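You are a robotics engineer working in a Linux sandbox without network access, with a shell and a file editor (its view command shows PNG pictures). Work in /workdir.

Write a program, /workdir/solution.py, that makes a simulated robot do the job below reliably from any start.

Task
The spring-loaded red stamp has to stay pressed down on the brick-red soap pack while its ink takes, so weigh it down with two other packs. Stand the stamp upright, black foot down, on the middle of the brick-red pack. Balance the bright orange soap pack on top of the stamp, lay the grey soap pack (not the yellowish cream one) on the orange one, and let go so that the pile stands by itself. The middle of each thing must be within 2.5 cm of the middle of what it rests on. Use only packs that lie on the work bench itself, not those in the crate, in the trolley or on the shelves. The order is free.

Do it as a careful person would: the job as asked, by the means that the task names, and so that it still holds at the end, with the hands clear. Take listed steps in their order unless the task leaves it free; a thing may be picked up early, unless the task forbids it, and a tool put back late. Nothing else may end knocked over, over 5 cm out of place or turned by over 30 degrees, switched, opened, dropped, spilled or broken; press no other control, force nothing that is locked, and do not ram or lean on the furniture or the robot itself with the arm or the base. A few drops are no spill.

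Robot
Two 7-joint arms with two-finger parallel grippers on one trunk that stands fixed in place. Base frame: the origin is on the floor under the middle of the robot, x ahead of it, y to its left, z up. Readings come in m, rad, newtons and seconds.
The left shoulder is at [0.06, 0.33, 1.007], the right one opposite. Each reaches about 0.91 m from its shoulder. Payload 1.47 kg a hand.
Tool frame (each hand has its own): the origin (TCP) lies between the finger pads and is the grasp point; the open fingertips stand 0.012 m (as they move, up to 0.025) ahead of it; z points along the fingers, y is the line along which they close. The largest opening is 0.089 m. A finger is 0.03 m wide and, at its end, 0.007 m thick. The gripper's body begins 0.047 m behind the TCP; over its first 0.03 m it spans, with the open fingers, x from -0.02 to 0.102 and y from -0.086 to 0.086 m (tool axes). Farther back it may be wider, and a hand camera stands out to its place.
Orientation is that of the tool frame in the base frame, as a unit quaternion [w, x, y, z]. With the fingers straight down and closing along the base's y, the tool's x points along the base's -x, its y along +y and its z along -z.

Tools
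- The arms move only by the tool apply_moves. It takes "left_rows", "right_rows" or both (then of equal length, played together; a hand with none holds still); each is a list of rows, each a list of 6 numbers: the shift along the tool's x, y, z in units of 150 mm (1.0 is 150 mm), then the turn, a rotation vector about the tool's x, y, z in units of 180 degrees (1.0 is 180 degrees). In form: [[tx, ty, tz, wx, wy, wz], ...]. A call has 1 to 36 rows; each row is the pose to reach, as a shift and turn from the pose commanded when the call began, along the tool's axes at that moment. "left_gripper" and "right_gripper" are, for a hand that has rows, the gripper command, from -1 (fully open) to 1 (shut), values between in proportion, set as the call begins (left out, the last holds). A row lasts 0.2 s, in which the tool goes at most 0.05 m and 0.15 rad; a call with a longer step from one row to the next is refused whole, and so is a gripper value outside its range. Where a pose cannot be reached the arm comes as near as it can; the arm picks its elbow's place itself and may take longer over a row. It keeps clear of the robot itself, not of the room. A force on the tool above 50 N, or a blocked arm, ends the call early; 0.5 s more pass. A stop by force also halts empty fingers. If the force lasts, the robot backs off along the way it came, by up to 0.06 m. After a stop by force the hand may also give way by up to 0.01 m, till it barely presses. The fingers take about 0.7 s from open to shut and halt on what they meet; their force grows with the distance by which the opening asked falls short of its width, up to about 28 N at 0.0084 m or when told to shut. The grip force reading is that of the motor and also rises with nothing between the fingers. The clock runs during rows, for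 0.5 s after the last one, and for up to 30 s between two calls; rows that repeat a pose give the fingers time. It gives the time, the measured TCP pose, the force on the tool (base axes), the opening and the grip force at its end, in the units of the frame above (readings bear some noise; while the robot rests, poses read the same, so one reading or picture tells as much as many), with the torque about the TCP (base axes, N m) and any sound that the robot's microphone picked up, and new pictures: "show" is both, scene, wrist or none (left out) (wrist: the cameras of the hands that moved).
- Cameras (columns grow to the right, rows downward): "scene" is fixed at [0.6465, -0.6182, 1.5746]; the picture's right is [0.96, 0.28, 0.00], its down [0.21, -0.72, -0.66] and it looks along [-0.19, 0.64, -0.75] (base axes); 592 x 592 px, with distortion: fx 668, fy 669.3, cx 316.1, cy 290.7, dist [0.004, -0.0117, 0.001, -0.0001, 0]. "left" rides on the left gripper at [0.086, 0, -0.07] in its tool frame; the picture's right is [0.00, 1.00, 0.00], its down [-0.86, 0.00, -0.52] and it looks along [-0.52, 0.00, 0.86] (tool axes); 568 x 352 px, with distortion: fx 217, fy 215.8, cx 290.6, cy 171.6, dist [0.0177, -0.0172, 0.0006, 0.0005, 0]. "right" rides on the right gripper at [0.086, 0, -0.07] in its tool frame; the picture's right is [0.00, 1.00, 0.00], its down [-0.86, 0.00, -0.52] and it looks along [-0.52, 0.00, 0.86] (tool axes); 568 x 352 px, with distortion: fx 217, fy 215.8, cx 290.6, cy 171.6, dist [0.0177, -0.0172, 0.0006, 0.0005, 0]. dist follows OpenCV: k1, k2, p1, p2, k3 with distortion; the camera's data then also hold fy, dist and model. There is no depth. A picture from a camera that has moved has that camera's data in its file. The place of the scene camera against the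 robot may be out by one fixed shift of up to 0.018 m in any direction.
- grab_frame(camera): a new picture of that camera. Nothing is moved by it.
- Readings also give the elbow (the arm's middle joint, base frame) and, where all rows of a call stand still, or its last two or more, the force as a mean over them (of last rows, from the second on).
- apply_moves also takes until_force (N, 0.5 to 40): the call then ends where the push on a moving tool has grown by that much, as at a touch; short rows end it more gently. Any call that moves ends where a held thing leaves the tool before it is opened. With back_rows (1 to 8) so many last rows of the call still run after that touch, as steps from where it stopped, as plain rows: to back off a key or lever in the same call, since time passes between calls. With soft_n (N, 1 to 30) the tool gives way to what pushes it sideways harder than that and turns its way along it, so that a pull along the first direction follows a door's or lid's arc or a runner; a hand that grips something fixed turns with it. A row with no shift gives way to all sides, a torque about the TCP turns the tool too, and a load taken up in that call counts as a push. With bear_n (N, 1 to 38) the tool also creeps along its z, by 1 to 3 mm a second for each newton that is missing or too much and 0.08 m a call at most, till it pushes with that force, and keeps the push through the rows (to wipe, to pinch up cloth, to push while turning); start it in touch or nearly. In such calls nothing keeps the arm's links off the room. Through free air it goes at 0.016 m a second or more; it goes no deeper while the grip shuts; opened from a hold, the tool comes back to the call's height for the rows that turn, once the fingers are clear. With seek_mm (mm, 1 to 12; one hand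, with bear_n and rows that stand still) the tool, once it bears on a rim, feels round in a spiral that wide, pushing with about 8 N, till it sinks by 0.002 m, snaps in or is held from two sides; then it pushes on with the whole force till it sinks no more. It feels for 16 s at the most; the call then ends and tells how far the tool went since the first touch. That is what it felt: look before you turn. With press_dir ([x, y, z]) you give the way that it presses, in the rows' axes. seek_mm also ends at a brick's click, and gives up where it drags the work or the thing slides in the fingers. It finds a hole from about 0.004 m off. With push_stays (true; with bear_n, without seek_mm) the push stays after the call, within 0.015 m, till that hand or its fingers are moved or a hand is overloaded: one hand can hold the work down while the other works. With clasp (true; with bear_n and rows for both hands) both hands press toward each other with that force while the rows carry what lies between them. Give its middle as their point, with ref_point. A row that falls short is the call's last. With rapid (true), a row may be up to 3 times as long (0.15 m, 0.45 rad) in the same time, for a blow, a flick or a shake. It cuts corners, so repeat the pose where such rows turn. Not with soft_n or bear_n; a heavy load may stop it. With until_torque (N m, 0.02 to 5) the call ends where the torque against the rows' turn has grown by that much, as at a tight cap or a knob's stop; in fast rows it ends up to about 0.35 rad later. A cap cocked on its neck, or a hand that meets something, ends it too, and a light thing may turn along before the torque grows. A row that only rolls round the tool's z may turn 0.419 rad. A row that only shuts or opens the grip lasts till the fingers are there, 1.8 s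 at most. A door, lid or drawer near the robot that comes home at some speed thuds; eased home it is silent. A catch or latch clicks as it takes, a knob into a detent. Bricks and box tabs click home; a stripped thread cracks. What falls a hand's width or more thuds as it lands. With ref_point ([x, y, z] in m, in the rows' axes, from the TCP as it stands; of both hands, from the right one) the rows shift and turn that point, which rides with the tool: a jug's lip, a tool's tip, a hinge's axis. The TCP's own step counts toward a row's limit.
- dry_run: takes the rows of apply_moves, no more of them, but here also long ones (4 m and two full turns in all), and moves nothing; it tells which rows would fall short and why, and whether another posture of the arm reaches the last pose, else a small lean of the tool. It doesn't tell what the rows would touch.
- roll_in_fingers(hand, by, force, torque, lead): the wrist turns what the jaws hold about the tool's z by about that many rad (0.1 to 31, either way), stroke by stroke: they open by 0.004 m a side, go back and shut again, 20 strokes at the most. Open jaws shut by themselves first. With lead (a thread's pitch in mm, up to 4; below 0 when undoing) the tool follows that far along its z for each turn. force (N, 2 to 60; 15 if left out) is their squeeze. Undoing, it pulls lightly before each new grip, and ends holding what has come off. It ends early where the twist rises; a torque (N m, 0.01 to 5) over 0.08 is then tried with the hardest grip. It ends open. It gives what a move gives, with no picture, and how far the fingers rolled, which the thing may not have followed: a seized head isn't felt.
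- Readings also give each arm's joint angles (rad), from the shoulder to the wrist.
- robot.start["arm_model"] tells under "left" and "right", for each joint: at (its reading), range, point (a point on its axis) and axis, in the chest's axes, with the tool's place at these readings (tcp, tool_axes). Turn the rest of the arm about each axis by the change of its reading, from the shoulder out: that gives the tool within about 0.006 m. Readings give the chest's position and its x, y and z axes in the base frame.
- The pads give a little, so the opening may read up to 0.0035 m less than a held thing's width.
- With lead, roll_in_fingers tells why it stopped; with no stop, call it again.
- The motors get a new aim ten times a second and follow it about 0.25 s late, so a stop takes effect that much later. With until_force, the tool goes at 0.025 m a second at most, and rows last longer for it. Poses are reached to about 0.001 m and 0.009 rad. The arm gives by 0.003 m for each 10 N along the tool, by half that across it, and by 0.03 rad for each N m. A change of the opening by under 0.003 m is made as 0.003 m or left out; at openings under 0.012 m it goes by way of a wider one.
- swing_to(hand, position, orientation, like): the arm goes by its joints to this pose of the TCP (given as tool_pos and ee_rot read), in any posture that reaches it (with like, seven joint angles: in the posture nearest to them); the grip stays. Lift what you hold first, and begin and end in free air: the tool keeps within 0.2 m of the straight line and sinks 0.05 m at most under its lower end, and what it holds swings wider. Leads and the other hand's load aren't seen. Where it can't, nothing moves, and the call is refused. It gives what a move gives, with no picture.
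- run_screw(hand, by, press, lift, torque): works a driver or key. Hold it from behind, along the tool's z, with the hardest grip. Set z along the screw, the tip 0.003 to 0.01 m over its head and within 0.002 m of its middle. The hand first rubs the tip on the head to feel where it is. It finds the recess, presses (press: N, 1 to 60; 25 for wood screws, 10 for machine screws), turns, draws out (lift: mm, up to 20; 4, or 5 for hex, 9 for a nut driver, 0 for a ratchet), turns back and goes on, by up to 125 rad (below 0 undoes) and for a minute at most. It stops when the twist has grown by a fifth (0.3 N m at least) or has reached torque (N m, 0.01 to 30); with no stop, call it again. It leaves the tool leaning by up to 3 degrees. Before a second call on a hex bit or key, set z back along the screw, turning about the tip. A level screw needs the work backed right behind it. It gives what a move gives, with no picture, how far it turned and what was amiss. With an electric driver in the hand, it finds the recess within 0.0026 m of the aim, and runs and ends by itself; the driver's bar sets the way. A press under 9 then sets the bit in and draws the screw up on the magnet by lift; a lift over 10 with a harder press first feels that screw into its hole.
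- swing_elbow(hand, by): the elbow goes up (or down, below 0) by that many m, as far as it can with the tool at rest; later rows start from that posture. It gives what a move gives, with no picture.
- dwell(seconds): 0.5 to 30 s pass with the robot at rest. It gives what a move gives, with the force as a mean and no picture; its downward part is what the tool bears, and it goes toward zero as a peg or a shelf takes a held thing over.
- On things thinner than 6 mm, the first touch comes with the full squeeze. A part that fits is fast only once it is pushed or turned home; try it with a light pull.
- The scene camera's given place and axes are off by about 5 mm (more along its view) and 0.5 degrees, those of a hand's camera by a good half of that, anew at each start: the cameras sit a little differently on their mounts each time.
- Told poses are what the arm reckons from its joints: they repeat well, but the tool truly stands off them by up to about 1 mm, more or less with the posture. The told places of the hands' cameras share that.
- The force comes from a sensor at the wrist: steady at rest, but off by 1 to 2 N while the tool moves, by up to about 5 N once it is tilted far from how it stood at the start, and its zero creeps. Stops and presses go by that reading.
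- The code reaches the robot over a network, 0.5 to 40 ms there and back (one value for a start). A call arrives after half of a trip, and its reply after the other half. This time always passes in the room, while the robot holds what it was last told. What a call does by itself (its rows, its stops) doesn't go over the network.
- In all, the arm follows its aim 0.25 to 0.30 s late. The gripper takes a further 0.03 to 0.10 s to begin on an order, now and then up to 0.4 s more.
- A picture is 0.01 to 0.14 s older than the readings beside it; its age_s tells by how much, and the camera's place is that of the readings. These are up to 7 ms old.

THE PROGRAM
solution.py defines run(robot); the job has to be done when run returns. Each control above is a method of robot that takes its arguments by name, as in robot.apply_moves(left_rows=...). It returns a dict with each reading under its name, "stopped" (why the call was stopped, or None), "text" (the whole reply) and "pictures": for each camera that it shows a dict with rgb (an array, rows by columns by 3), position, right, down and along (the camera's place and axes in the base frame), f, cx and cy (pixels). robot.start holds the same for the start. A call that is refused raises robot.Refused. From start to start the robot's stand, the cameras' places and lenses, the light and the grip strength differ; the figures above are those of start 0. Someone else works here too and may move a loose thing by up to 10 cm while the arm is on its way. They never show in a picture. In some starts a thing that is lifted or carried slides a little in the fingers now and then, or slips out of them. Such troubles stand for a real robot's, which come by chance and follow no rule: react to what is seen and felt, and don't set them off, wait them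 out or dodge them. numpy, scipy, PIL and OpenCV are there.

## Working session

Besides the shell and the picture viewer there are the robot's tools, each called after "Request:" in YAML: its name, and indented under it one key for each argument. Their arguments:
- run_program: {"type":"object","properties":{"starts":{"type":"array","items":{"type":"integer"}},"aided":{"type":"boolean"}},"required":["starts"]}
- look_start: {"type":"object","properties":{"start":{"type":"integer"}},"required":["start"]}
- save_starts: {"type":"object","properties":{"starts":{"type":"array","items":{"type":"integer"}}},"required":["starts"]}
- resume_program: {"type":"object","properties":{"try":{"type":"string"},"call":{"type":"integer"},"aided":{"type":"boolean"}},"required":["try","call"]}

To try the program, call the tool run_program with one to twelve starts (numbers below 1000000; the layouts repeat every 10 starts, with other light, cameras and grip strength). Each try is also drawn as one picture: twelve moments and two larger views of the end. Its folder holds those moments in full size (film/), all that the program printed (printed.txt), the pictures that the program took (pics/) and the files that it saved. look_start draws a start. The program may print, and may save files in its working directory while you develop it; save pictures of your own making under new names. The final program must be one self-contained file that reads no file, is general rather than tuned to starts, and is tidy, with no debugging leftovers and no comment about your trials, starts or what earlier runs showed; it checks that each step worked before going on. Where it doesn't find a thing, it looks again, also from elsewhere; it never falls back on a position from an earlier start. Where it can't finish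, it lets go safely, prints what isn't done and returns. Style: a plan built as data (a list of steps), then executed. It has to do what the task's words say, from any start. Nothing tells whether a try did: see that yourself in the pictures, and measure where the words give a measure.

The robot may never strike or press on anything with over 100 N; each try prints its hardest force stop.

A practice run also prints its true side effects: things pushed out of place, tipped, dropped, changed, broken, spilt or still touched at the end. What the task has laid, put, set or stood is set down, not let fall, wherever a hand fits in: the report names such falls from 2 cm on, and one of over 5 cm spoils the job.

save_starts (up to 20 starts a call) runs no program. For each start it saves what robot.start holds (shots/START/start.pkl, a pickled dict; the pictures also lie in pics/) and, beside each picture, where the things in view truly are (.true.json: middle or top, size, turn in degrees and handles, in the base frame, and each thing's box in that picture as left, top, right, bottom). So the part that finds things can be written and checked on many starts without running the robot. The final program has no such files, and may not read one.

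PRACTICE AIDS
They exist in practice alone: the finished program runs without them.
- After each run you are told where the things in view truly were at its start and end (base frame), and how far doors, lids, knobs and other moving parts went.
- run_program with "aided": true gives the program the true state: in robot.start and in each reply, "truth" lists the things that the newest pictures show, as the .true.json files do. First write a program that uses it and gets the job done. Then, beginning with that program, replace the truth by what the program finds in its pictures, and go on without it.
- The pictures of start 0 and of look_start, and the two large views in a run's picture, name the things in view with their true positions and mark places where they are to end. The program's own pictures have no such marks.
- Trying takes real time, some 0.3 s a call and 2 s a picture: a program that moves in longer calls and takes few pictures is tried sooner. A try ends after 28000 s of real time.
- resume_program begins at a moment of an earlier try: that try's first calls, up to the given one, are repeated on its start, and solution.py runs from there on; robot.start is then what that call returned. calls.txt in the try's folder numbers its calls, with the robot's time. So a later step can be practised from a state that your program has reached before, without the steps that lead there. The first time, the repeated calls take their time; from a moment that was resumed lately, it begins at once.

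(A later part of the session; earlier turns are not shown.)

View /workdir/my/wrist_a.png

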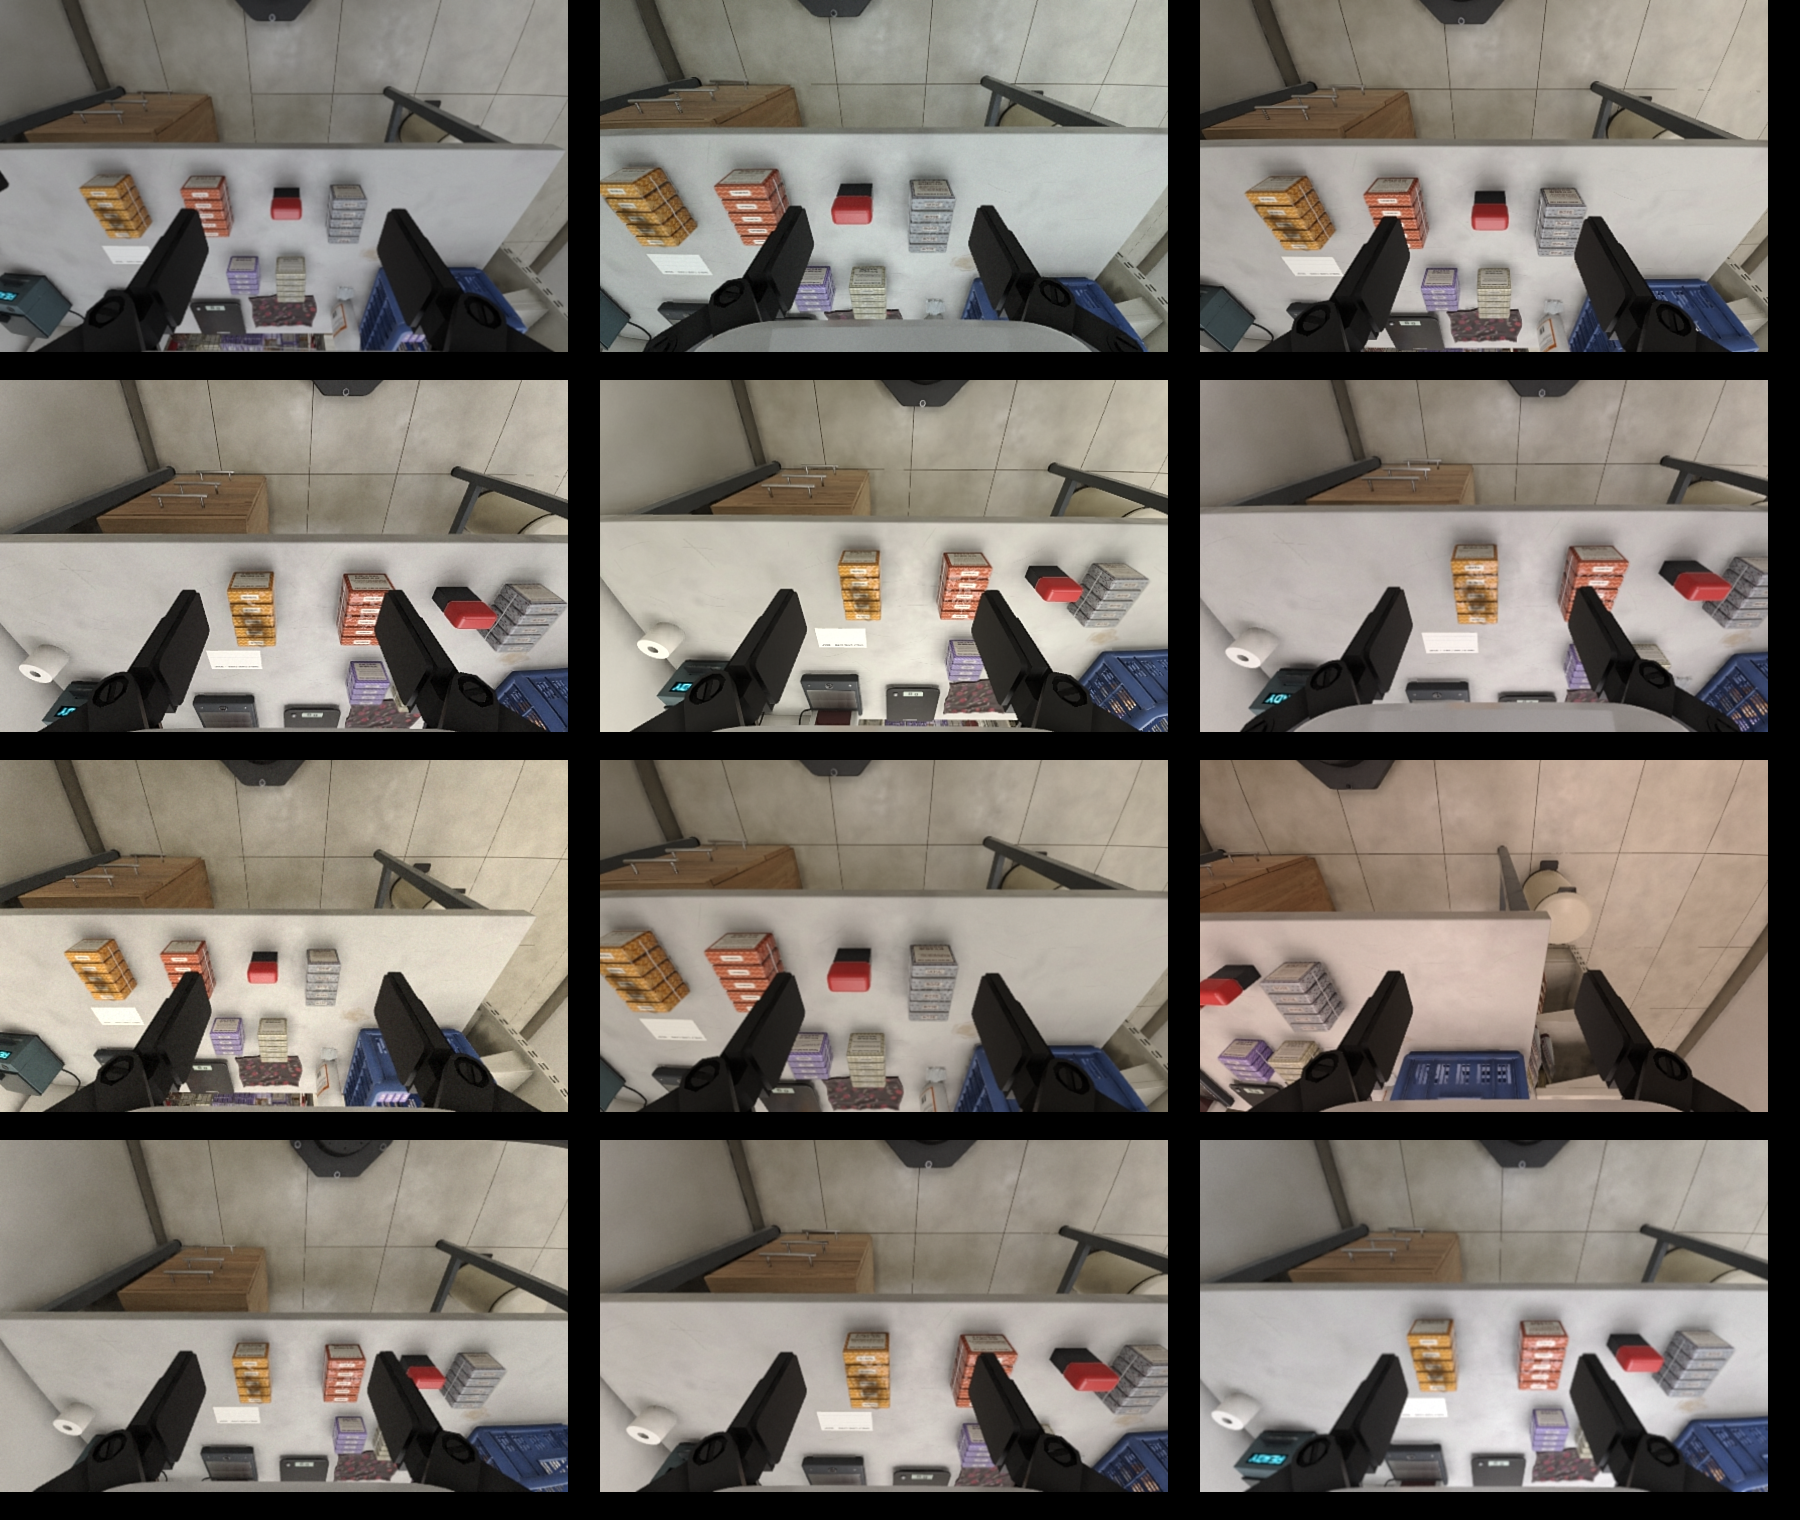

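```bash
cd /workdir; mkdir -p dev; cat > dev/base.py <<'EOF'
import numpy as np, pickle, time
from scipy.spatial.transform import Rotation as Rot

def tool_R(yaw, lean=0.0):
    """fingers down, closing along base y at yaw 0; lean>0 points the fingers toward -tool x"""
    D = np.diag([-1.0, 1.0, -1.0])
    return Rot.from_euler('z', yaw).as_matrix() @ Rot.from_euler('y', -lean).as_matrix() @ D

class Bot:
    def __init__(s, robot):
        s.r = robot; s.last = robot.start; s.truth = {}
        s.note(robot.start)
    def note(s, rep):
        s.last = rep
        for t in rep.get('truth', []) or []:
            s.truth[t['name']] = t
        return rep
    def pose(s, h):
        q = s.last[h + '_ee_rot']
        return np.array(s.last[h + '_tool_pos']), Rot.from_quat([q[1], q[2], q[3], q[0]]).as_matrix()
    def rows(s, h, p, R, step=0.04, astep=0.13):
        p0, R0 = s.pose(h)
        d = R0.T @ (np.array(p) - p0); w = Rot.from_matrix(R0.T @ R).as_rotvec()
        n = max(1, int(np.ceil(max(np.linalg.norm(d) / step, np.linalg.norm(w) / astep))))
        return [list(np.r_[d / 0.15, w / np.pi] * (k + 1) / n) for k in range(n)]
    def go(s, h, p, R=None, step=0.04, grip=None, hold=0, **kw):
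        if R is None: R = s.pose(h)[1]
        rows = s.rows(h, p, R, step)
        while len(rows) + hold > 36:
            s.note(s.r.apply_moves(**{h + '_rows': rows[:30]}))
            rows = s.rows(h, p, R, step)
        a = {h + '_rows': rows + [rows[-1]] * hold}
        if grip is not None: a[h + '_gripper'] = grip
        return s.note(s.r.apply_moves(**a, **kw))
    def grip(s, h, g, n=4, **kw):
        return s.note(s.r.apply_moves(**{h + '_rows': [[0] * 6] * n, h + '_gripper': g}, **kw))
    def say(s, h, tag):
        l = s.last
        print(tag, 't=%.1f' % l['clock'], l[h + '_tool_pos'], l[h + '_ee_rot'], 'F', l[h + '_ft_force'], 'M', l[h + '_moment'], 'w', l[h + '_gripper_width'], l[h + '_gripper_force'], l['stopped'])
EOF
cat dev/base.py > solution.py; cat >> solution.py <<'EOF'

def run(robot):
    b = Bot(robot)
    T = {k.split()[0]: np.array(v['centre']) for k, v in b.truth.items()}
    print(T)
    r = robot.dry_run(left_rows=b.rows('left', T['turmeric'] + [0, 0, 0.2], tool_R(0), 0.2))
    print({k: v for k, v in r.items() if k != 'pictures'})
    r = robot.dry_run(left_rows=b.rows('left', T['dusty'] + [0, 0, 0.2], tool_R(0), 0.2))
    print({k: v for k, v in r.items() if k != 'pictures'})
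    for yaw in (1.5, -1.5):
        r = robot.dry_run(left_rows=b.rows('left', T['self-inking'] + [0, 0, 0.2], tool_R(yaw), 0.2, 0.5))
        print(yaw, r['text'])
    r = b.go('left', T['dusty'] + [0, 0, 0.14], tool_R(0), show='wrist'); b.say('left', 'over grey')
    print(r['text']); print(r.keys())
    b.go('left', T['dusty'] + [0, 0, 0.07], tool_R(0), show='wrist'); b.say('left', 'over grey')
    b.go('left', T['self-inking'] + [0, 0, 0.12], tool_R(0), show='wrist'); b.say('left', 'over stamp')
    b.go('right', T['sticky'] + [0, 0, 0.14], tool_R(0), show='wrist'); b.say('right', 'over orange')
    b.go('right', T['sticky'] + [0, 0, 0.07], tool_R(0), show='both'); b.say('right', 'over orange')
    b.go('right', T['sticky'] + [0, 0, 0.005], tool_R(0), show='wrist'); b.say('right', 'at orange')
    b.grip('right', 1, show='wrist'); b.say('right', 'shut')
    b.go('right', T['sticky'] + [0, 0, 0.035], tool_R(0), hold=3, show='wrist'); b.say('right', 'lifted')
    b.note(robot.dwell(seconds=1)); b.say('right', 'dwell')
    b.go('right', T['sticky'] + [0, 0, 0.005], tool_R(0), step=0.01, hold=3); b.say('right', 'down')
    b.grip('right', -1, show='wrist'); b.say('right', 'open')
    b.go('right', T['sticky'] + [0, 0, 0.14], tool_R(0), show='both'); b.say('right', 'up')
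    b.go('left', T['dusty'] + [0, 0, 0.14], tool_R(0))
    b.go('left', T['dusty'] + [0, 0, 0.005], tool_R(0)); b.say('left', 'at grey')
    b.grip('left', 1); b.say('left', 'shut')
    b.go('left', T['dusty'] + [0, 0, 0.035], tool_R(0), hold=3, show='wrist'); b.say('left', 'lifted')
    b.note(robot.dwell(seconds=1)); b.say('left', 'dwell')
    b.go('left', T['dusty'] + [0, 0, 0.005], tool_R(0), step=0.01, hold=3); b.say('left', 'down')
    b.grip('left', -1); b.say('left', 'open')
    b.go('left', T['dusty'] + [0, 0, 0.14], tool_R(0))
    b.go('left', T['self-inking'] + [0, 0, 0.12], tool_R(0))
    b.go('left', T['self-inking'] + [0, 0, 0.06], tool_R(0), grip=1, hold=3); b.say('left', 'over stamp')
    b.go('left', T['self-inking'] + [0, 0, 0.06], tool_R(0), hold=3); b.say('left', 'over stamp')
    for z in np.arange(0.054, 0.034, -0.002):
        b.go('left', T['self-inking'] + [0, 0, z], tool_R(0), hold=2); b.say('left', 'press')
        if abs(b.last['left_ft_force'][2]) > 12: break
    b.go('left', T['self-inking'] + [0, 0, 0.12], tool_R(0), show='both')
EOF
```

```text
(no output)
```

Request:
run_program:
  starts: [0]
  aided: true

```text
start 0: the program ran to its end; ended at 49 s after 36 calls; force stops 0; side effects: none; picture: runs/002_start0/film.png
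truly, at the start (base frame, m): self-inking stamp middle [0.6, 0.07, 0.894], turned 90.0 degrees; turmeric soap pack middle [0.62, -0.1, 0.878], turned 90.0 degrees; sticky herbal soap pack middle [0.62, -0.3, 0.878], turned 90.0 degrees; dusty rose soap pack middle [0.64, 0.2, 0.879], turned 90.0 degrees; stamp's sprung foot middle [0.6, 0.07, 0.869], slid to -0.0 (shut 0.0, open 0.012)
truly, at the end (base frame, m): self-inking stamp middle [0.598, 0.07, 0.894], turned 90.0 degrees; turmeric soap pack middle [0.62, -0.1, 0.878], turned 90.0 degrees; sticky herbal soap pack middle [0.62, -0.3, 0.878], turned 90.0 degrees; dusty rose soap pack middle [0.731, 0.244, 0.879], turned 62.0 degrees; stamp's sprung foot middle [0.598, 0.07, 0.869], slid to -0.0 (shut 0.0, open 0.012); shelf care card middle [0.82, -0.37, 0.85], turned -90.0 degrees; dusty lemon soap pack middle [0.89, 0.08, 0.878], turned 90.0 degrees; dusty aqua soap pack middle [0.87, -0.05, 0.878], turned 90.0 degrees; scan key middle [1.0, -0.42, 0.879], slid to -0.0 (shut 0.0, open 0.002)
truly, parts that move: stamp's sprung foot slides from 0 (shut) to 12 (open) mm: -0 at the start, -0 to 12.1 on the way, -0 at the end; scan key slides from 0 (shut) to 2 (open) mm: -0 at the start, -0 to -0 on the way, -0 at the end
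[-0.003, -0.002, 1.0, 0.0] F [0.1, -0.2, -4.6] M [0.03, 0.02, 0.0] w 0.076 27.7 None
down t=15.2 [0.6199, -0.3001, 0.8837] [0.003, -0.002, 1.0, 0.001] F [0.5, -0.5, -3.4] M [0.15, -0.06, 0.01] w 0.076 27.6 None
open t=16.8 [0.62, -0.3001, 0.8836] [-0.002, -0.002, 1.0, 0.0] F [0.3, -0.2, 0.5] M [0.02, 0.05, 0.0] w 0.0888 0.0 None
up t=18.1 [0.6191, -0.2992, 1.0182] [0.003, 0.003, 1.0, -0.003] F [0.2, -0.3, 0.2] M [0.03, 0.03, -0.01] w 0.0888 0.0 None
at grey t=20.9 [0.6481, 0.206, 0.9115] [0.016, -0.008, 1.0, 0.01] F [-4.0, 7.1, 36.2] M [0.76, -0.08, 0.08] w 0.0876 0.0 None
shut t=27.0 [0.6403, 0.2009, 0.8849] [0.002, -0.006, 1.0, 0.001] F [0.2, 0.8, 3.8] M [-0.14, -0.08, 0.01] w 0.03 14.1 None
lifted t=27.8 [0.6392, 0.1989, 0.9112] [-0.004, 0.002, 1.0, 0.001] F [-0.3, -0.3, 0.0] M [0.01, -0.03, -0.02] w 0.0304 11.7 stopped in row 3 (left hand): the held thing left the tool; the commanded pose is now the measured one
dwell t=29.3 [0.6391, 0.1988, 0.9112] [-0.002, 0.001, 1.0, 0.0] F [-0.3, -0.3, 0.4] M [-0.01, -0.05, -0.01] w 0.0304 11.8 None
down t=31.1 [0.64, 0.2005, 0.8848] [-0.001, 0.001, 1.0, 0.0] F [0.5, -0.1, 2.2] M [0.01, -0.02, 0.01] w 0.0304 11.4 None
open t=32.8 [0.64, 0.2006, 0.8845] [0.0, 0.002, 1.0, 0.0] F [-0.1, 0.0, 0.3] M [0.0, -0.02, 0.0] w 0.0888 0.0 None
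over stamp t=37.0 [0.5991, 0.07, 0.9544] [-0.001, 0.001, 1.0, -0.002] F [-0.1, 0.2, 0.2] M [-0.03, -0.03, 0.0] w 0.0 22.8 None
over stamp t=38.4 [0.6005, 0.0695, 0.9534] [0.001, 0.001, 1.0, 0.001] F [-0.1, 0.0, -0.1] M [0.0, -0.02, 0.0] w 0.0 22.8 None
press t=39.5 [0.5999, 0.0703, 0.9501] [0.002, 0.0, 1.0, 0.0] F [-0.2, 0.1, 2.7] M [0.02, -0.01, 0.0] w 0.0 21.4 None
press t=40.7 [0.6007, 0.0702, 0.947] [0.001, 0.001, 1.0, 0.0] F [-1.0, 0.7, 3.7] M [0.0, 0.06, -0.01] w 0.0 22.1 None
press t=41.8 [0.6004, 0.0701, 0.9447] [0.0, 0.0, 1.0, -0.002] F [0.1, 0.9, 4.3] M [0.03, -0.04, -0.01] w 0.0 22.1 None
press t=43.0 [0.6002, 0.07, 0.9422] [0.0, 0.0, 1.0, 0.002] F [-0.3, 0.7, 5.0] M [-0.01, -0.01, 0.01] w 0.0 22.3 None
press t=44.1 [0.6004, 0.0701, 0.9409] [0.0, 0.0, 1.0, 0.0] F [0.3, 1.0, 5.7] M [-0.02, -0.06, -0.01] w 0.0 21.5 None
press t=45.3 [0.6002, 0.0701, 0.9386] [0.001, -0.001, 1.0, 0.0] F [1.0, 1.0, 6.3] M [0.02, -0.05, -0.01] w 0.0 21.9 None
press t=46.4 [0.6003, 0.0701, 0.9383] [0.001, -0.001, 1.0, 0.0] F [0.1, 1.7, 9.1] M [0.02, 0.03, -0.01] w 0.0 22.3 None
press t=47.6 [0.6002, 0.0702, 0.9382] [0.002, -0.001, 1.0, -0.001] F [-0.5, 2.7, 14.1] M [0.07, 0.14, -0.03] w 0.0 21.9 None
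```

```bash
cd /workdir; ls runs/002_start0 runs/002_start0/*/; head -c 7000 runs/002_start0/printed.txt; head -20 runs/002_start0/calls.txt | cut -c1-200
```

```text
runs/002_start0:
calls.txt
film
film.png
pics
printed.txt
solution.py

runs/002_start0/film/:
00_0s.png
01_5s.png
02_8s.png
03_14s.png
04_18s.png
05_27s.png
06_27s.png
07_33s.png
08_38s.png
09_44s.png
10_49s.png
11_49s.png

runs/002_start0/pics/:
000_left.json
000_left.png
000_right.json
000_right.png
000_scene.json
000_scene.png
005_left.json
005_left.png
006_left.json
006_left.png
007_left.json
007_left.png
009_right.json
009_right.png
010_right.json
010_right.png
010_scene.json
010_scene.png
011_right.json
011_right.png
012_right.json
012_right.png
013_right.json
013_right.png
017_right.json
017_right.png
018_right.json
018_right.png
018_scene.json
018_scene.png
023_left.json
023_left.png
042_left.json
042_left.png
042_scene.json
042_scene.png
{'self-inking': array([0.6  , 0.07 , 0.894]), 'turmeric': array([ 0.62 , -0.1  ,  0.878]), 'sticky': array([ 0.62 , -0.3  ,  0.878]), 'dusty': array([0.64 , 0.2  , 0.879]), "stamp's": array([0.6  , 0.07 , 0.869])}
{'stopped': None, 'text': 'left hand would fall short: row 2 (row 2: the arm is stretched; short by 0.086 m and 0.0 rad; no clear posture reaches the last pose from here; it does with the tool turned by [0.0, -0.524, 0.0] rad about the base axes)', 'left hand would fall short': 'row 2 (row 2: the arm is stretched; short by 0.086 m and 0.0 rad; no clear posture reaches the last pose from here; it does with the tool turned by [0.0, -0.524, 0.0] rad about the base axes)', 'truth': [{'name': 'self-inking stamp', 'centre': [0.6, 0.07, 0.894], 'size': [0.064, 0.036, 0.064], 'yaw': 90.0, 'tilt': 0, 'foot_top_z': [0.862, 0.926]}, {'name': 'turmeric soap pack',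 'centre': [0.62, -0.1, 0.878], 'size': [0.081, 0.138, 0.056], 'yaw': 90.0, 'tilt': 0, 'foot_top_z': [0.85, 0.906]}, {'name': 'sticky herbal soap pack', 'centre': [0.62, -0.3, 0.878], 'size': [0.076, 0.145, 0.056], 'yaw': 90.0, 'tilt': 0, 'foot_top_z': [0.85, 0.906]}, {'name': 'dusty rose soap pack', 'centre': [0.64, 0.2, 0.879], 'size': [0.072, 0.132, 0.059], 'yaw': 90.0, 'tilt': 0, 'foot_top_z': [0.85, 0.909]}, {'name': "stamp's sprung foot", 'centre': [0.6, 0.07, 0.869], 'moves': 'slides', 'axis': [0.0, 0.0, 1.0], 'now': -0.0, 'shut_open': [0.0, 0.012]}]}
{'stopped': None, 'text': 'every row is in reach', 'every row is in reach': '', 'truth': [{'name': 'self-inking stamp', 'centre': [0.6, 0.07, 0.894], 'size': [0.064, 0.036, 0.064], 'yaw': 90.0, 'tilt': 0, 'foot_top_z': [0.862, 0.926]}, {'name': 'turmeric soap pack', 'centre': [0.62, -0.1, 0.878], 'size': [0.081, 0.138, 0.056], 'yaw': 90.0, 'tilt': 0, 'foot_top_z': [0.85, 0.906]}, {'name': 'sticky herbal soap pack', 'centre': [0.62, -0.3, 0.878], 'size': [0.076, 0.145, 0.056], 'yaw': 90.0, 'tilt': 0, 'foot_top_z': [0.85, 0.906]}, {'name': 'dusty rose soap pack', 'centre': [0.64, 0.2, 0.879], 'size': [0.072, 0.132, 0.059], 'yaw': 90.0, 'tilt': 0, 'foot_top_z': [0.85, 0.909]}, {'name': "stamp's sprung foot", 'centre': [0.6, 0.07, 0.869], 'moves': 'slides', 'axis': [0.0, 0.0, 1.0], 'now': -0.0, 'shut_open': [0.0, 0.012]}]}
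1.5 every row is in reach
-1.5 left hand would fall short: row 3, 4 (row 3: joint 7 at its end (1 is at the shoulder); short by 0.009 m and 0.07 rad; another posture of the arm reaches the last pose)
over grey t=2.6 [0.6404, 0.1996, 1.0182] [-0.001, -0.001, 1.0, 0.001] F [0.1, 0.0, 0.0] M [-0.01, 0.01, 0.0] w 0.0888 0.1 None
clock: 2.6
left_tool_pos: [0.6404, 0.1996, 1.0182]
left_ee_rot: [-0.001, -0.001, 1.0, 0.001]
left_ft_force: [0.1, 0.0, 0.0]
left_moment: [-0.01, 0.01, 0.0]
left_gripper_width: 0.0888
left_gripper_force: 0.1
left_joint angles: [0.342, 0.428, -0.162, 1.333, 0.068, 1.388, -2.958]
left_elbow: [0.2219, 0.282, 1.252]
right_tool_pos: [0.3993, -0.2334, 1.1]
right_ee_rot: [0.0, -0.001, 1.0, 0.001]
right_ft_force: [0.1, 0.1, 0.1]
right_moment: [-0.02, 0.0, 0.0]
right_gripper_width: 0.0888
right_gripper_force: 0.0
right_joint angles: [1.354, -0.649, -0.74, 2.042, -0.419, 1.606, -2.433]
right_elbow: [0.063, -0.4809, 1.2638]
left joints allow a turn about the tool's z of: [0.175, -6.283]
chest position: [0.0001, -0.0002, 1.0067]
chest axes: [[1.0, 0.0, 0.0], [0.0, 1.0, 0.0], [0.0, 0.0, 1.0]]
dict_keys(['stopped', 'text', 'clock', 'left_tool_pos', 'left_ee_rot', 'left_ft_force', 'left_moment', 'left_gripper_width', 'left_gripper_force', 'left_joint angles', 'left_elbow', 'right_tool_pos', 'right_ee_rot', 'right_ft_force', 'right_moment', 'right_gripper_width', 'right_gripper_force', 'right_joint angles', 'right_elbow', "left joints allow a turn about the tool's z of", 'chest position', 'chest axes', 'truth', 'pictures'])
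over grey t=3.7 [0.6399, 0.2001, 0.9502] [0.0, -0.001, 1.0, 0.001] F [0.1, -0.1, 0.2] M [0.02, 0.02, 0.0] w 0.0888 0.2 None
over stamp t=5.0 [0.5995, 0.0708, 1.0137] [0.002, 0.002, 1.0, -0.001] F [0.2, -0.5, 0.2] M [0.05, 0.03, -0.01] w 0.0888 0.1 None
over orange t=7.2 [0.6199, -0.3005, 1.0179] [-0.001, 0.0, 1.0, 0.0] F [0.6, -0.3, 0.0] M [0.04, 0.07, 0.0] w 0.0888 0.0 None
over orange t=8.1 [0.6199, -0.2987, 0.9476] [-0.001, -0.001, 1.0, 0.001] F [-0.1, 0.0, 0.2] M [0.0, -0.02, 0.0] w 0.0888 0.0 None
at orange t=9.1 [0.6208, -0.3008, 0.8837] [-0.001, -0.001, 1.0, 0.001] F [0.6, -0.1, 1.0] M [0.01, 0.07, 0.0] w 0.0888 0.1 None
shut t=10.6 [0.6202, -0.3011, 0.8836] [0.004, 0.003, 1.0, 0.001] F [0.5, 0.1, -0.1] M [0.17, -0.29, -0.01] w 0.076 27.6 None
lifted t=12.0 [0.6206, -0.3001, 0.9122] [-0.003, -0.002, 1.0, 0.0] F [0.1, -0.1, -4.8] M [0.01, 0.02, 0.0] w 0.076 27.5 None
dwell t=13.5 [0.6206, -0.3, 0.9122] [-0.003, -0.002, 1.0, 0.0] F [0.1, -0.2, -4.6] M [0.03, 0.02, 0.0] w 0.076 27.7 None
down t=15.2 [0.6199, -0.3001, 0.8837] [0.003, -0.002, 1.0, 0.001] F [0.5, -0.5, -3.4] M [0.15, -0.06, 0.01] w 0.076 27.6 None
open t=16.8 [0.62, -0.3001, 0.8836] [-0.002, -0.002, 1.0, 0.0] F [0.3, -0.2, 0.5] M [0.02, 0.05, 0.0] w 0.0888 0.0 None
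up t=18.1 [0.6191, -0.2992, 1.0182] [0.003, 0.003, 1.0, -0.003] F [0.2, -0.3, 0.2] M [0.03, 0.03, -0.01] w 0.0888 0.0 None
at grey t=20.9 [0.6481, 0.206, 0.9115] [0.016, -0.008, 1.0, 0.01] F [-4.0, 7.1, 36.2] M [0.76, -0.08, 0.08] w 0.0876 0.0 None
shut t=27.0 [0.6403, 0.2009, 0.8849] [0.002, -0.006, 1.0, 0.001] F [0.2, 0.8, 3.8] M [-0.14, -0.08, 0.01] w 0.03 14.1 None
lifted t=27.8 [0.6392, 0.1989, 0.9112] [-0.004, 0.002, 1.0, 0.001] F [-0.3, -0.3, 0.0] M [0.01, -0.03, -0.02] w 0.0304 11.7 stopped in row 3 (left hand): the held thing left the tool; the commanded pose is now the measured one
dwell t=29.3 [0.6391, 0.1988, 0.9112] [-0.002, 0.001, 1.0, 0.0] F [-0.3, -0.3, 0.4] M [-0.01, -0.05, -0.01] w 0.0304 11.8 None
down t=31.1 [0.64, 0.2005, 0.8848] [-0.001, 0.001, 1.0, 0.0] F [0.5, -0.1, 2.2] M [0.01, -0.02, 0.01] w 0.0304 11.4 None
open t=32.8 [0.64, 0.2006, 0.8845] [0.0, 0.002, 1.0, 0.0] F [-0.1, 0.0, 0.3] M [0.0, -0.02, 0.0] w 0.0888 0.0 None
over stamp t=37.0 [0.5991, 0.07, 0.9544] [-0.001, 0.001, 1.0, -0.002] F [-0.1, 0.2, 0.2] M [-0.03, -0.03, 0.0] w 0.0 22.8 None
over stamp t=38.4 [0.6005, 0.0695, 0.9534] [0.001, 0.001, 1.0, 0.001] F [-0.1, 0.0, -0.1] M [0.0, -0.02, 0.0] w 0.0 22.8 None
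press t=39.5 [0.5999, 0.0703, 0.9501] [0.002, 0.0, 1.0, 0.0] F [-0.2, 0.1, 2.7] M [0.02, -0.01, 0.0] w 0.0 21.4 None
press t=40.7 [0.6007, 0.0702, 0.947] [0.001, 0.001, 1.0, 0.0] F [-1.0, 0.7, 3.7] M [0.0, 0.06, -0.01] w 0.0 22.1 None
press t=41.8 [0.6004, 0.0701, 0.9447] [0.0, 0.0, 1.0, -0.002] F [0.1, 0.9, 4.3] M [0.03, -0.04, -0.01] w 0.0 22.1 None
press t=43.0 [0.6002, 0.07, 0.9422] [0.0, 0.0, 1.0, 0.002] F [-0.3, 0.7, 5.0] M [-0.01, -0.01, 0.01] w 0.0 22.3 None
press t=44.1 [0.6004, 0.0701, 0.9409] [0.0, 0.0, 1.0, 0.0] F [0.3, 1.0, 5.7] M [-0.02, -0.06, -0.01] w 0.0 21.5 None
press t=45.3 [0.6002, 0.0701, 0.9386] [0.001, -0.001, 1.0, 0.0] F [1.0, 1.0, 6.3] M [0.02, -0.05, -0.01] w 0.0 21.9 None1 0.1 s dry_run
2 0.1 s dry_run
3 0.1 s dry_run
4 0.1 s dry_run
5 2.6 s apply_moves
6 3.7 s apply_moves
7 5.0 s apply_moves
8 7.2 s apply_moves
9 8.1 s apply_moves
10 9.1 s apply_moves
11 10.6 s apply_moves
12 12.0 s apply_moves
13 13.5 s dwell
14 15.2 s apply_moves
15 16.8 s apply_moves
16 18.1 s apply_moves
17 19.5 s apply_moves
18 20.9 s apply_moves
19 27.0 s apply_moves
20 27.8 s apply_moves
```

View /workdir/runs/002_start0/film.png

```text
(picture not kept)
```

```bash
cd /workdir; cat > dev/mont.py <<'EOF'
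import sys
from PIL import Image, ImageDraw
def mont(files, out, cols=3, scale=1.0):
    ims=[Image.open(f).convert('RGB') for f in files]
    w=max(i.width for i in ims); h=max(i.height for i in ims)
    rows=(len(ims)+cols-1)//cols
    W=Image.new('RGB',(w*cols,h*rows))
    for j,(im,f) in enumerate(zip(ims,files)):
        ImageDraw.Draw(im).text((3,3),'/'.join(f.split('/')[-3::2]),fill=(255,255,0))
        W.paste(im,((j%cols)*w,(j//cols)*h))
    if scale!=1: W=W.resize((int(W.width*scale),int(W.height*scale)),Image.LANCZOS)
    W.save(out)
if __name__=='__main__':
    mont(sys.argv[4:], sys.argv[1], int(sys.argv[2]), float(sys.argv[3]))
EOF
P=runs/002_start0/pics; python3 dev/mont.py my/m.png 3 1 $P/005_left.png $P/006_left.png $P/007_left.png $P/009_right.png $P/010_right.png $P/011_right.png $P/013_right.png $P/023_left.png $P/042_left.png
```

```text
(no output)
```

View /workdir/my/m.png

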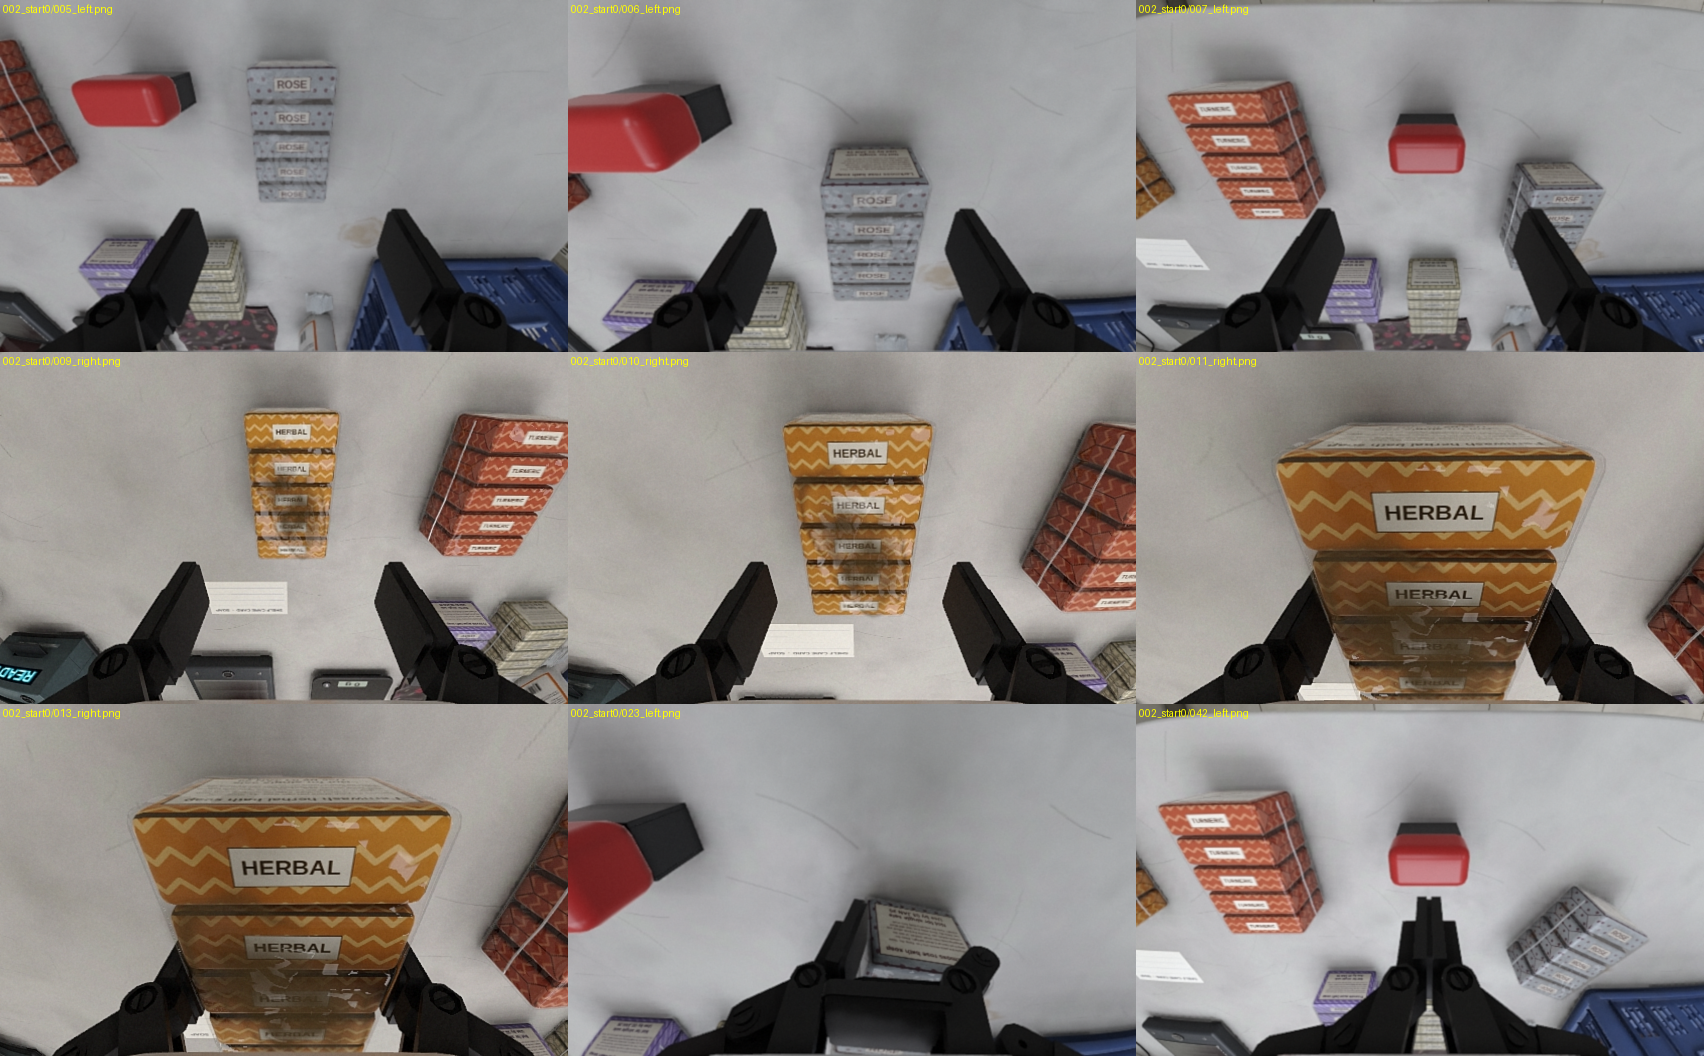

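```bash
cd /workdir; cat > dev/aided.py <<'EOF'
import numpy as np, pickle
from scipy.spatial.transform import Rotation as Rot

UP = np.array([0, 0, 1.0])
SIDE = {'left': 1, 'right': -1}
NAMES = {'self-inking stamp': 'stamp', 'turmeric soap pack': 'brick', 'sticky herbal soap pack': 'orange', 'dusty rose soap pack': 'grey'}
SIZE = {'stamp': (0.064, 0.036, 0.076), 'brick': (0.138, 0.081, 0.056), 'orange': (0.145, 0.076, 0.056), 'grey': (0.132, 0.072, 0.059)}

def wrap(a, period=2 * np.pi):
    return (a + period / 2) % period - period / 2

def tool_axes(yaw, lean):
    """lean>0: fingers point toward the camera side"""
    return (Rot.from_euler('z', yaw) * Rot.from_euler('y', lean)).as_matrix() @ np.diag([-1.0, 1.0, -1.0])

class Bot:
    def __init__(s, robot):
        s.r = robot; s.last = dict(robot.start); s.truth = {}; s.log = []; s.tag = 'start'
        s.ang = {'left': (0.0, 0.0), 'right': (0.0, 0.0)}
        s.held = None
        s.note(robot.start)
    def note(s, rep):
        s.last.update(rep)
        seen = {}
        for t in rep.get('truth', []) or []:
            if t['name'] in NAMES:
                n = NAMES[t['name']]; seen[n] = t
                if n in s.truth and (s.held is None or s.held[1] != n) and np.linalg.norm(np.subtract(t['centre'], s.truth[n]['centre'])) > 0.004:
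                    print('  MOVED', n, s.truth[n]['centre'], '->', t['centre'], t['yaw'], t['tilt'], 'at', s.tag, 't', s.last['clock'])
                s.truth[n] = t
        if s.held and s.held[1] in seen:
            h, n = s.held; p, R = s.pose(h); t = seen[n]
            print('   held', s.tag, n, np.round(R.T @ (np.array(t['centre']) - p) * 1000, 1), 'tilt', t['tilt'], 'yaw', t['yaw'], 'F', s.last[h + '_ft_force'], 'M', s.last[h + '_moment'], 'w', s.last[h + '_gripper_width'], s.last[h + '_gripper_force'], 'z', p[2])
        if rep.get('stopped'): print('   stopped', s.tag, rep['stopped'])
        if 'sound' in rep.get('text', ''): print('   SOUND', [l for l in rep['text'].split('\n') if 'sound' in l])
        if rep.get('pictures'):
            s.log.append(dict(tag=s.tag, held=s.held, pictures=rep['pictures'], truth=dict(s.truth), seen=list(seen), read={k: v for k, v in s.last.items() if k not in ('pictures', 'truth', 'text')}))
        return rep
    def pose(s, h):
        q = s.last[h + '_ee_rot']
        return np.array(s.last[h + '_tool_pos']), Rot.from_quat([q[1], q[2], q[3], q[0]]).as_matrix()
    def path(s, h, ways, step=0.04, turn=0.12):
        p, _ = s.pose(h); a = np.array(s.ang[h]); out = []
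        for q, yaw, lean in ways:
            b = np.array([yaw, lean])
            n = max(1, int(np.ceil(max(np.linalg.norm(q - p) / step, np.linalg.norm(b - a) / turn))))
            out += [(p + (q - p) * k / n, a + (b - a) * k / n) for k in range(1, n + 1)]
            p, a = q, b
        return out
    def rows(s, h, path):
        p0, R0 = s.pose(h)
        return [list(np.r_[R0.T @ (p - p0) / 0.15, Rot.from_matrix(R0.T @ tool_axes(*a)).as_rotvec() / np.pi]) for p, a in path]
    def reaches(s, h, ways):
        t = s.r.dry_run(**{h + '_rows': s.rows(h, s.path(h, ways, 0.3, 0.8))})['text']
        if 'every row' not in t: print('   dry', t[:160])
        return 'every row' in t
    def go(s, h, ways, step=0.04, **kw):
        path = s.path(h, ways, step)
        while path:
            part, path = path[:22], path[22:]
            r = s.note(s.r.apply_moves(**{h + '_rows': s.rows(h, part)}, **({} if path else kw)))
            if r['stopped']:
                return r
            s.ang[h] = tuple(part[-1][1])
        return r
    def shift(s, h, d, step=0.02, hold=0, **kw):
        v = s.pose(h)[1].T @ d / 0.15; n = max(1, int(np.ceil(np.linalg.norm(d) / step)))
        rows = [list(v * k / n) + [0, 0, 0] for k in range(1, n + 1)]
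        return s.note(s.r.apply_moves(**{h + '_rows': rows + rows[-1:] * hold}, **kw))
    def grip(s, h, g, **kw):
        return s.note(s.r.apply_moves(**{h + '_rows': [[0] * 6] * 5, h + '_gripper': g}, **kw))
    def thing(s, n):
        t = s.truth[n]; c = np.array(t['centre'])
        top = c[2] + t['size'][2] / 2
        return np.array([c[0], c[1], top]), np.radians(t['yaw'] - (0 if n == 'stamp' else 90))

def slack(h, p, yaw, lean):
    z = tool_axes(yaw, lean)[:, 2]
    v = p - 0.247 * z - np.array([0.06, 0.33 * SIDE[h], 1.007])
    along = v @ z; across = np.linalg.norm(v - along * z) - 0.076
    return 0.649 - np.hypot(along, across)

def choose(b, n, base):
    top, ax = b.thing(n); goal, gax = b.thing(base)
    out = []
    for h in SIDE:
        for lean in np.radians([0, 10, 20, 30, 40]):
            for k in (0, 1):
                for twist in np.radians([0, 15, -15, 30, -30]):
                    y0 = wrap(ax + k * np.pi); y1 = wrap(gax, np.pi) + twist
                    if abs(y0) > 2.2: continue
                    y0 += SIDE[h] * np.pi; y1 += SIDE[h] * np.pi
                    m = min(slack(h, top + UP * 0.08, y0, lean), slack(h, goal + UP * (SIZE[n][2] + 0.04), y1, lean))
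                    if m > 0.015: out.append((abs(lean - 0.3) + 2 * abs(twist) + 0.1 * abs(y1 - y0) - min(m, 0.06) * 5, h, lean, y0, y1, m))
    return sorted(out)

PARK = {'left': np.array([0.40, 0.33, 1.16]), 'right': np.array([0.40, -0.36, 1.16])}

def watch(b, h, target):
    p = np.array([target[0] - 0.06, target[1] + SIDE[h] * 0.24, 1.08])
    yaw = -SIDE[h] * 1.3 + SIDE[h] * np.pi
    return p, yaw, 0.9

def stack(b, n, base):
    for attempt in range(5):
        top, ax = b.thing(n); goal, gax = b.thing(base)
        for _, h, lean, y0, y1, m in choose(b, n, base)[:8]:
            if b.reaches(h, [(top + UP * 0.1, y0, lean), (top, y0, lean), (goal + UP * (SIZE[n][2] + 0.04), y1, lean)]): break
        else:
            print('no way'); return False
        o = 'left' if h == 'right' else 'right'
        print(n, 'hand', h, 'lean', round(lean, 2), 'yaws', round(y0, 2), round(y1, 2), 'slack', round(m, 3))
        b.tag = n + ':park'
        b.go(o, [(PARK[o], SIDE[o] * np.pi, 0.3)], show='wrist')
        b.tag = n + ':far'
        b.go(h, [(np.r_[b.pose(h)[0][:2], 1.14], *b.ang[h]), (np.r_[top[:2], 1.10], y0, lean), (top + UP * 0.11, y0, lean)], **{h + '_gripper': -1}, show='both')
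        if np.linalg.norm(b.thing(n)[0] - top) > 0.004: continue
        b.tag = n + ':mid'
        b.go(h, [(top + UP * 0.07, y0, lean)], show='wrist')
        if np.linalg.norm(b.thing(n)[0] - top) > 0.004: continue
        b.tag = n + ':near'
        b.go(h, [(top + UP * 0.03, y0, lean)], show='wrist')
        if np.linalg.norm(b.thing(n)[0] - top) > 0.004: continue
        b.tag = n + ':at'
        depth = 0.014 if n == 'stamp' else 0.02
        b.go(h, [(top - UP * depth, y0, lean)], step=0.01, until_force=5, show='wrist')
        if np.linalg.norm(b.thing(n)[0] - top) > 0.004:
            b.shift(h, UP * 0.1); continue
        zero = np.array(b.note(b.r.dwell(seconds=0.5))[h + '_ft_force']); print('   zero', zero)
        b.tag = n + ':grip'; b.held = (h, n)
        b.grip(h, 1, show='wrist')
        def lost():
            return abs(b.last[h + '_gripper_width'] - SIZE[n][1]) > 0.006 or 'left the tool' in (b.last['stopped'] or '')
        b.tag = n + ':lift'
        b.shift(h, UP * 0.02, hold=2, show='wrist')
        place = goal + UP * (SIZE[n][2] - depth)
        if not lost():
            b.tag = n + ':rise'
            p = b.pose(h)[0]
            b.go(h, [(np.r_[p[:2], place[2] + 0.03], y0, lean)], step=0.03, show='wrist')
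        if not lost():
            b.tag = n + ':carry'
            b.go(h, [(place + UP * 0.03, y1, lean)], step=0.03, show='both')
        for k in range(3):
            if lost(): break
            b.tag = n + ':watch'
            b.go(o, [watch(b, o, goal)], show='wrist')
            goal2 = b.thing(base)[0]; held = b.thing(n)[0]
            d = goal2 - held; d[2] = 0
            if np.linalg.norm(d) < 0.002: break
            b.tag = n + ':adjust'
            b.shift(h, d, show='wrist'); goal = goal2
        if lost():
            print('LOST', n, b.last[h + '_gripper_width']); b.tag = n + ':lost'
            b.note(b.r.dwell(seconds=1)); b.note(b.r.grab_frame(camera='scene')); b.note(b.r.grab_frame(camera=h))
            b.held = None; b.grip(h, -1); b.shift(h, UP * 0.08, show='both')
            print('   lies', b.truth[n])
            if b.truth[n]['tilt'] > 10: return False
            continue
        b.tag = n + ':down'
        b.shift(h, -UP * 0.02, hold=2, show='wrist')
        b.shift(h, -UP * 0.025, step=0.003, until_force=2.0)
        for k in range(14):
            f = np.array(b.note(b.r.dwell(seconds=0.5))[h + '_ft_force']) - zero
            if f[2] > -0.3: break
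            b.shift(h, -UP * (0.002 if f[2] < -1 else 0.001))
        b.tag = n + ':open'
        b.grip(h, -1, show='wrist')
        b.held = None
        b.tag = n + ':away'
        b.shift(h, UP * 0.05, step=0.01, show='wrist')
        b.note(b.r.grab_frame(camera=o))
        p = b.pose(h)[0]
        b.go(h, [(np.r_[p[:2] + [-0.05, 0], 1.16], y1, lean)], show='wrist')
        b.tag = n + ':parked'
        b.go(h, [(PARK[h], SIDE[h] * np.pi, 0.3)], show='both')
        print('placed', n, b.truth[n])
        return True
    return False

def run(robot):
    b = Bot(robot)
    try:
        for h in SIDE:
            b.go(h, [(PARK[h], SIDE[h] * np.pi, 0.3)], show='wrist')
        b.note(robot.grab_frame(camera='scene'))
        for n, base in (('stamp', 'brick'), ('orange', 'stamp'), ('grey', 'orange')):
            if not stack(b, n, base): break
    finally:
        pickle.dump(b.log, open('log.pkl', 'wb'))
EOF
cp dev/aided.py solution.py
```

```text
(no output)
```

Request:
run_program:
  starts: [0]
  aided: true

```text
start 0: the program ran to its end; ended at 127 s after 81 calls; force stops 0; side effects: none; picture: runs/003_start0/film.png
truly, at the start (base frame, m): self-inking stamp middle [0.6, 0.07, 0.894], turned 90.0 degrees; turmeric soap pack middle [0.62, -0.1, 0.878], turned 90.0 degrees; sticky herbal soap pack middle [0.62, -0.3, 0.878], turned 90.0 degrees; dusty rose soap pack middle [0.64, 0.2, 0.879], turned 90.0 degrees; stamp's sprung foot middle [0.6, 0.07, 0.869], slid to -0.0 (shut 0.0, open 0.012)
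truly, at the end (base frame, m): self-inking stamp middle [0.622, -0.099, 0.938], turned 0.0 degrees; turmeric soap pack middle [0.62, -0.1, 0.878], turned 90.0 degrees; sticky herbal soap pack middle [0.623, -0.099, 0.998], turned 90.0 degrees; dusty rose soap pack middle [0.622, -0.099, 1.055], turned 90.0 degrees; stamp's sprung foot middle [0.622, -0.099, 0.925], slid to 0.012 (shut 0.0, open 0.012); shelf care card middle [0.82, -0.37, 0.85], turned -90.0 degrees
truly, parts that move: stamp's sprung foot slides from 0 (shut) to 12 (open) mm: -0 at the start, -0 to 12 on the way, 12 at the end
0.12, -0.03, 0.02] w 0.076 28.5 z 1.011
   held orange:down orange [-2.4  0.6  7.6] tilt 0 yaw 90.0 F [0.1, -0.3, -0.2] M [0.1, -0.03, 0.01] w 0.076 27.8 z 1.011
   held orange:down orange [-2.4  0.6  7.6] tilt 0 yaw 90.0 F [0.4, -0.4, -0.2] M [0.12, 0.0, 0.01] w 0.076 28.0 z 1.011
   held orange:open orange [-2.6  0.6  8.3] tilt 0 yaw 90.0 F [0.3, -0.5, 0.5] M [0.07, 0.08, 0.02] w 0.0888 0.0 z 1.0107
placed orange {'name': 'sticky herbal soap pack', 'centre': [0.623, -0.099, 1.002], 'size': [0.076, 0.145, 0.056], 'yaw': 90.0, 'tilt': 0, 'foot_top_z': [0.974, 1.03]}
grey hand left lean 0.52 yaws 3.14 3.14 slack 0.025
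   zero [-0.5  0.   0. ]
   held grey:grip grey [-4.1 -0.7  7.2] tilt 0 yaw 90.0 F [-2.1, 0.2, 1.3] M [0.03, 0.11, 0.05] w 0.072 27.7 z 0.8873
   held grey:lift grey [-3.9 -0.6  6.6] tilt 0 yaw 90.0 F [-0.2, 0.1, -4.7] M [0.0, -0.05, 0.01] w 0.072 27.7 z 0.9067
   held grey:rise grey [-3.9 -0.3  6.3] tilt 0 yaw 90.0 F [-0.4, -0.1, -4.6] M [0.03, -0.07, 0.03] w 0.072 27.9 z 1.0994
   held grey:carry grey [-3.6 -0.4  7. ] tilt 0 yaw 90.0 F [0.5, 0.5, -4.3] M [-0.05, 0.04, -0.02] w 0.072 28.0 z 1.0989
   held grey:watch grey [-3.9  0.   6.4] tilt 0 yaw 90.0 F [-0.5, -0.2, -4.6] M [0.04, -0.07, 0.02] w 0.072 27.5 z 1.0985
   held grey:down grey [-3.6  0.2  6.5] tilt 0 yaw 90.0 F [-0.4, -0.2, -4.7] M [0.03, -0.06, 0.03] w 0.072 27.5 z 1.0784
  MOVED stamp [0.622, -0.099, 0.942] -> [0.622, -0.099, 0.938] 0.0 0 at grey:down t 115.1
  MOVED orange [0.623, -0.099, 1.002] -> [0.623, -0.099, 0.998] 90.0 0 at grey:down t 115.1
   held grey:down grey [-3.4 -0.   7.6] tilt 0 yaw 90.0 F [-0.3, -0.4, -3.1] M [0.01, -0.07, 0.02] w 0.072 27.8 z 1.0633
   stopped grey:down stopped in row 8 (left hand): the force on the tool changed by as much as was asked; the commanded pose now lies on the row's line, as far along as the tool got
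   held grey:down grey [-3.4 -0.   7.6] tilt 0 yaw 90.0 F [-0.1, -0.5, -3.1] M [0.03, -0.04, 0.03] w 0.072 27.6 z 1.0633
   held grey:down grey [-4.1 -0.   7.2] tilt 0 yaw 90.0 F [1.0, -0.1, -0.3] M [0.07, -0.05, 0.02] w 0.072 28.1 z 1.0633
   held grey:down grey [-3.8 -0.1  7.4] tilt 0 yaw 90.0 F [1.6, 0.2, 1.9] M [0.05, -0.08, 0.02] w 0.072 28.1 z 1.0633
   held grey:open grey [-3.8 -0.3  7.3] tilt 0 yaw 90.0 F [-0.3, -0.1, 0.0] M [0.01, -0.04, 0.01] w 0.0888 0.0 z 1.0632
placed grey {'name': 'dusty rose soap pack', 'centre': [0.622, -0.099, 1.055], 'size': [0.072, 0.132, 0.059], 'yaw': 90.0, 'tilt': 0, 'foot_top_z': [1.026, 1.085]}
```

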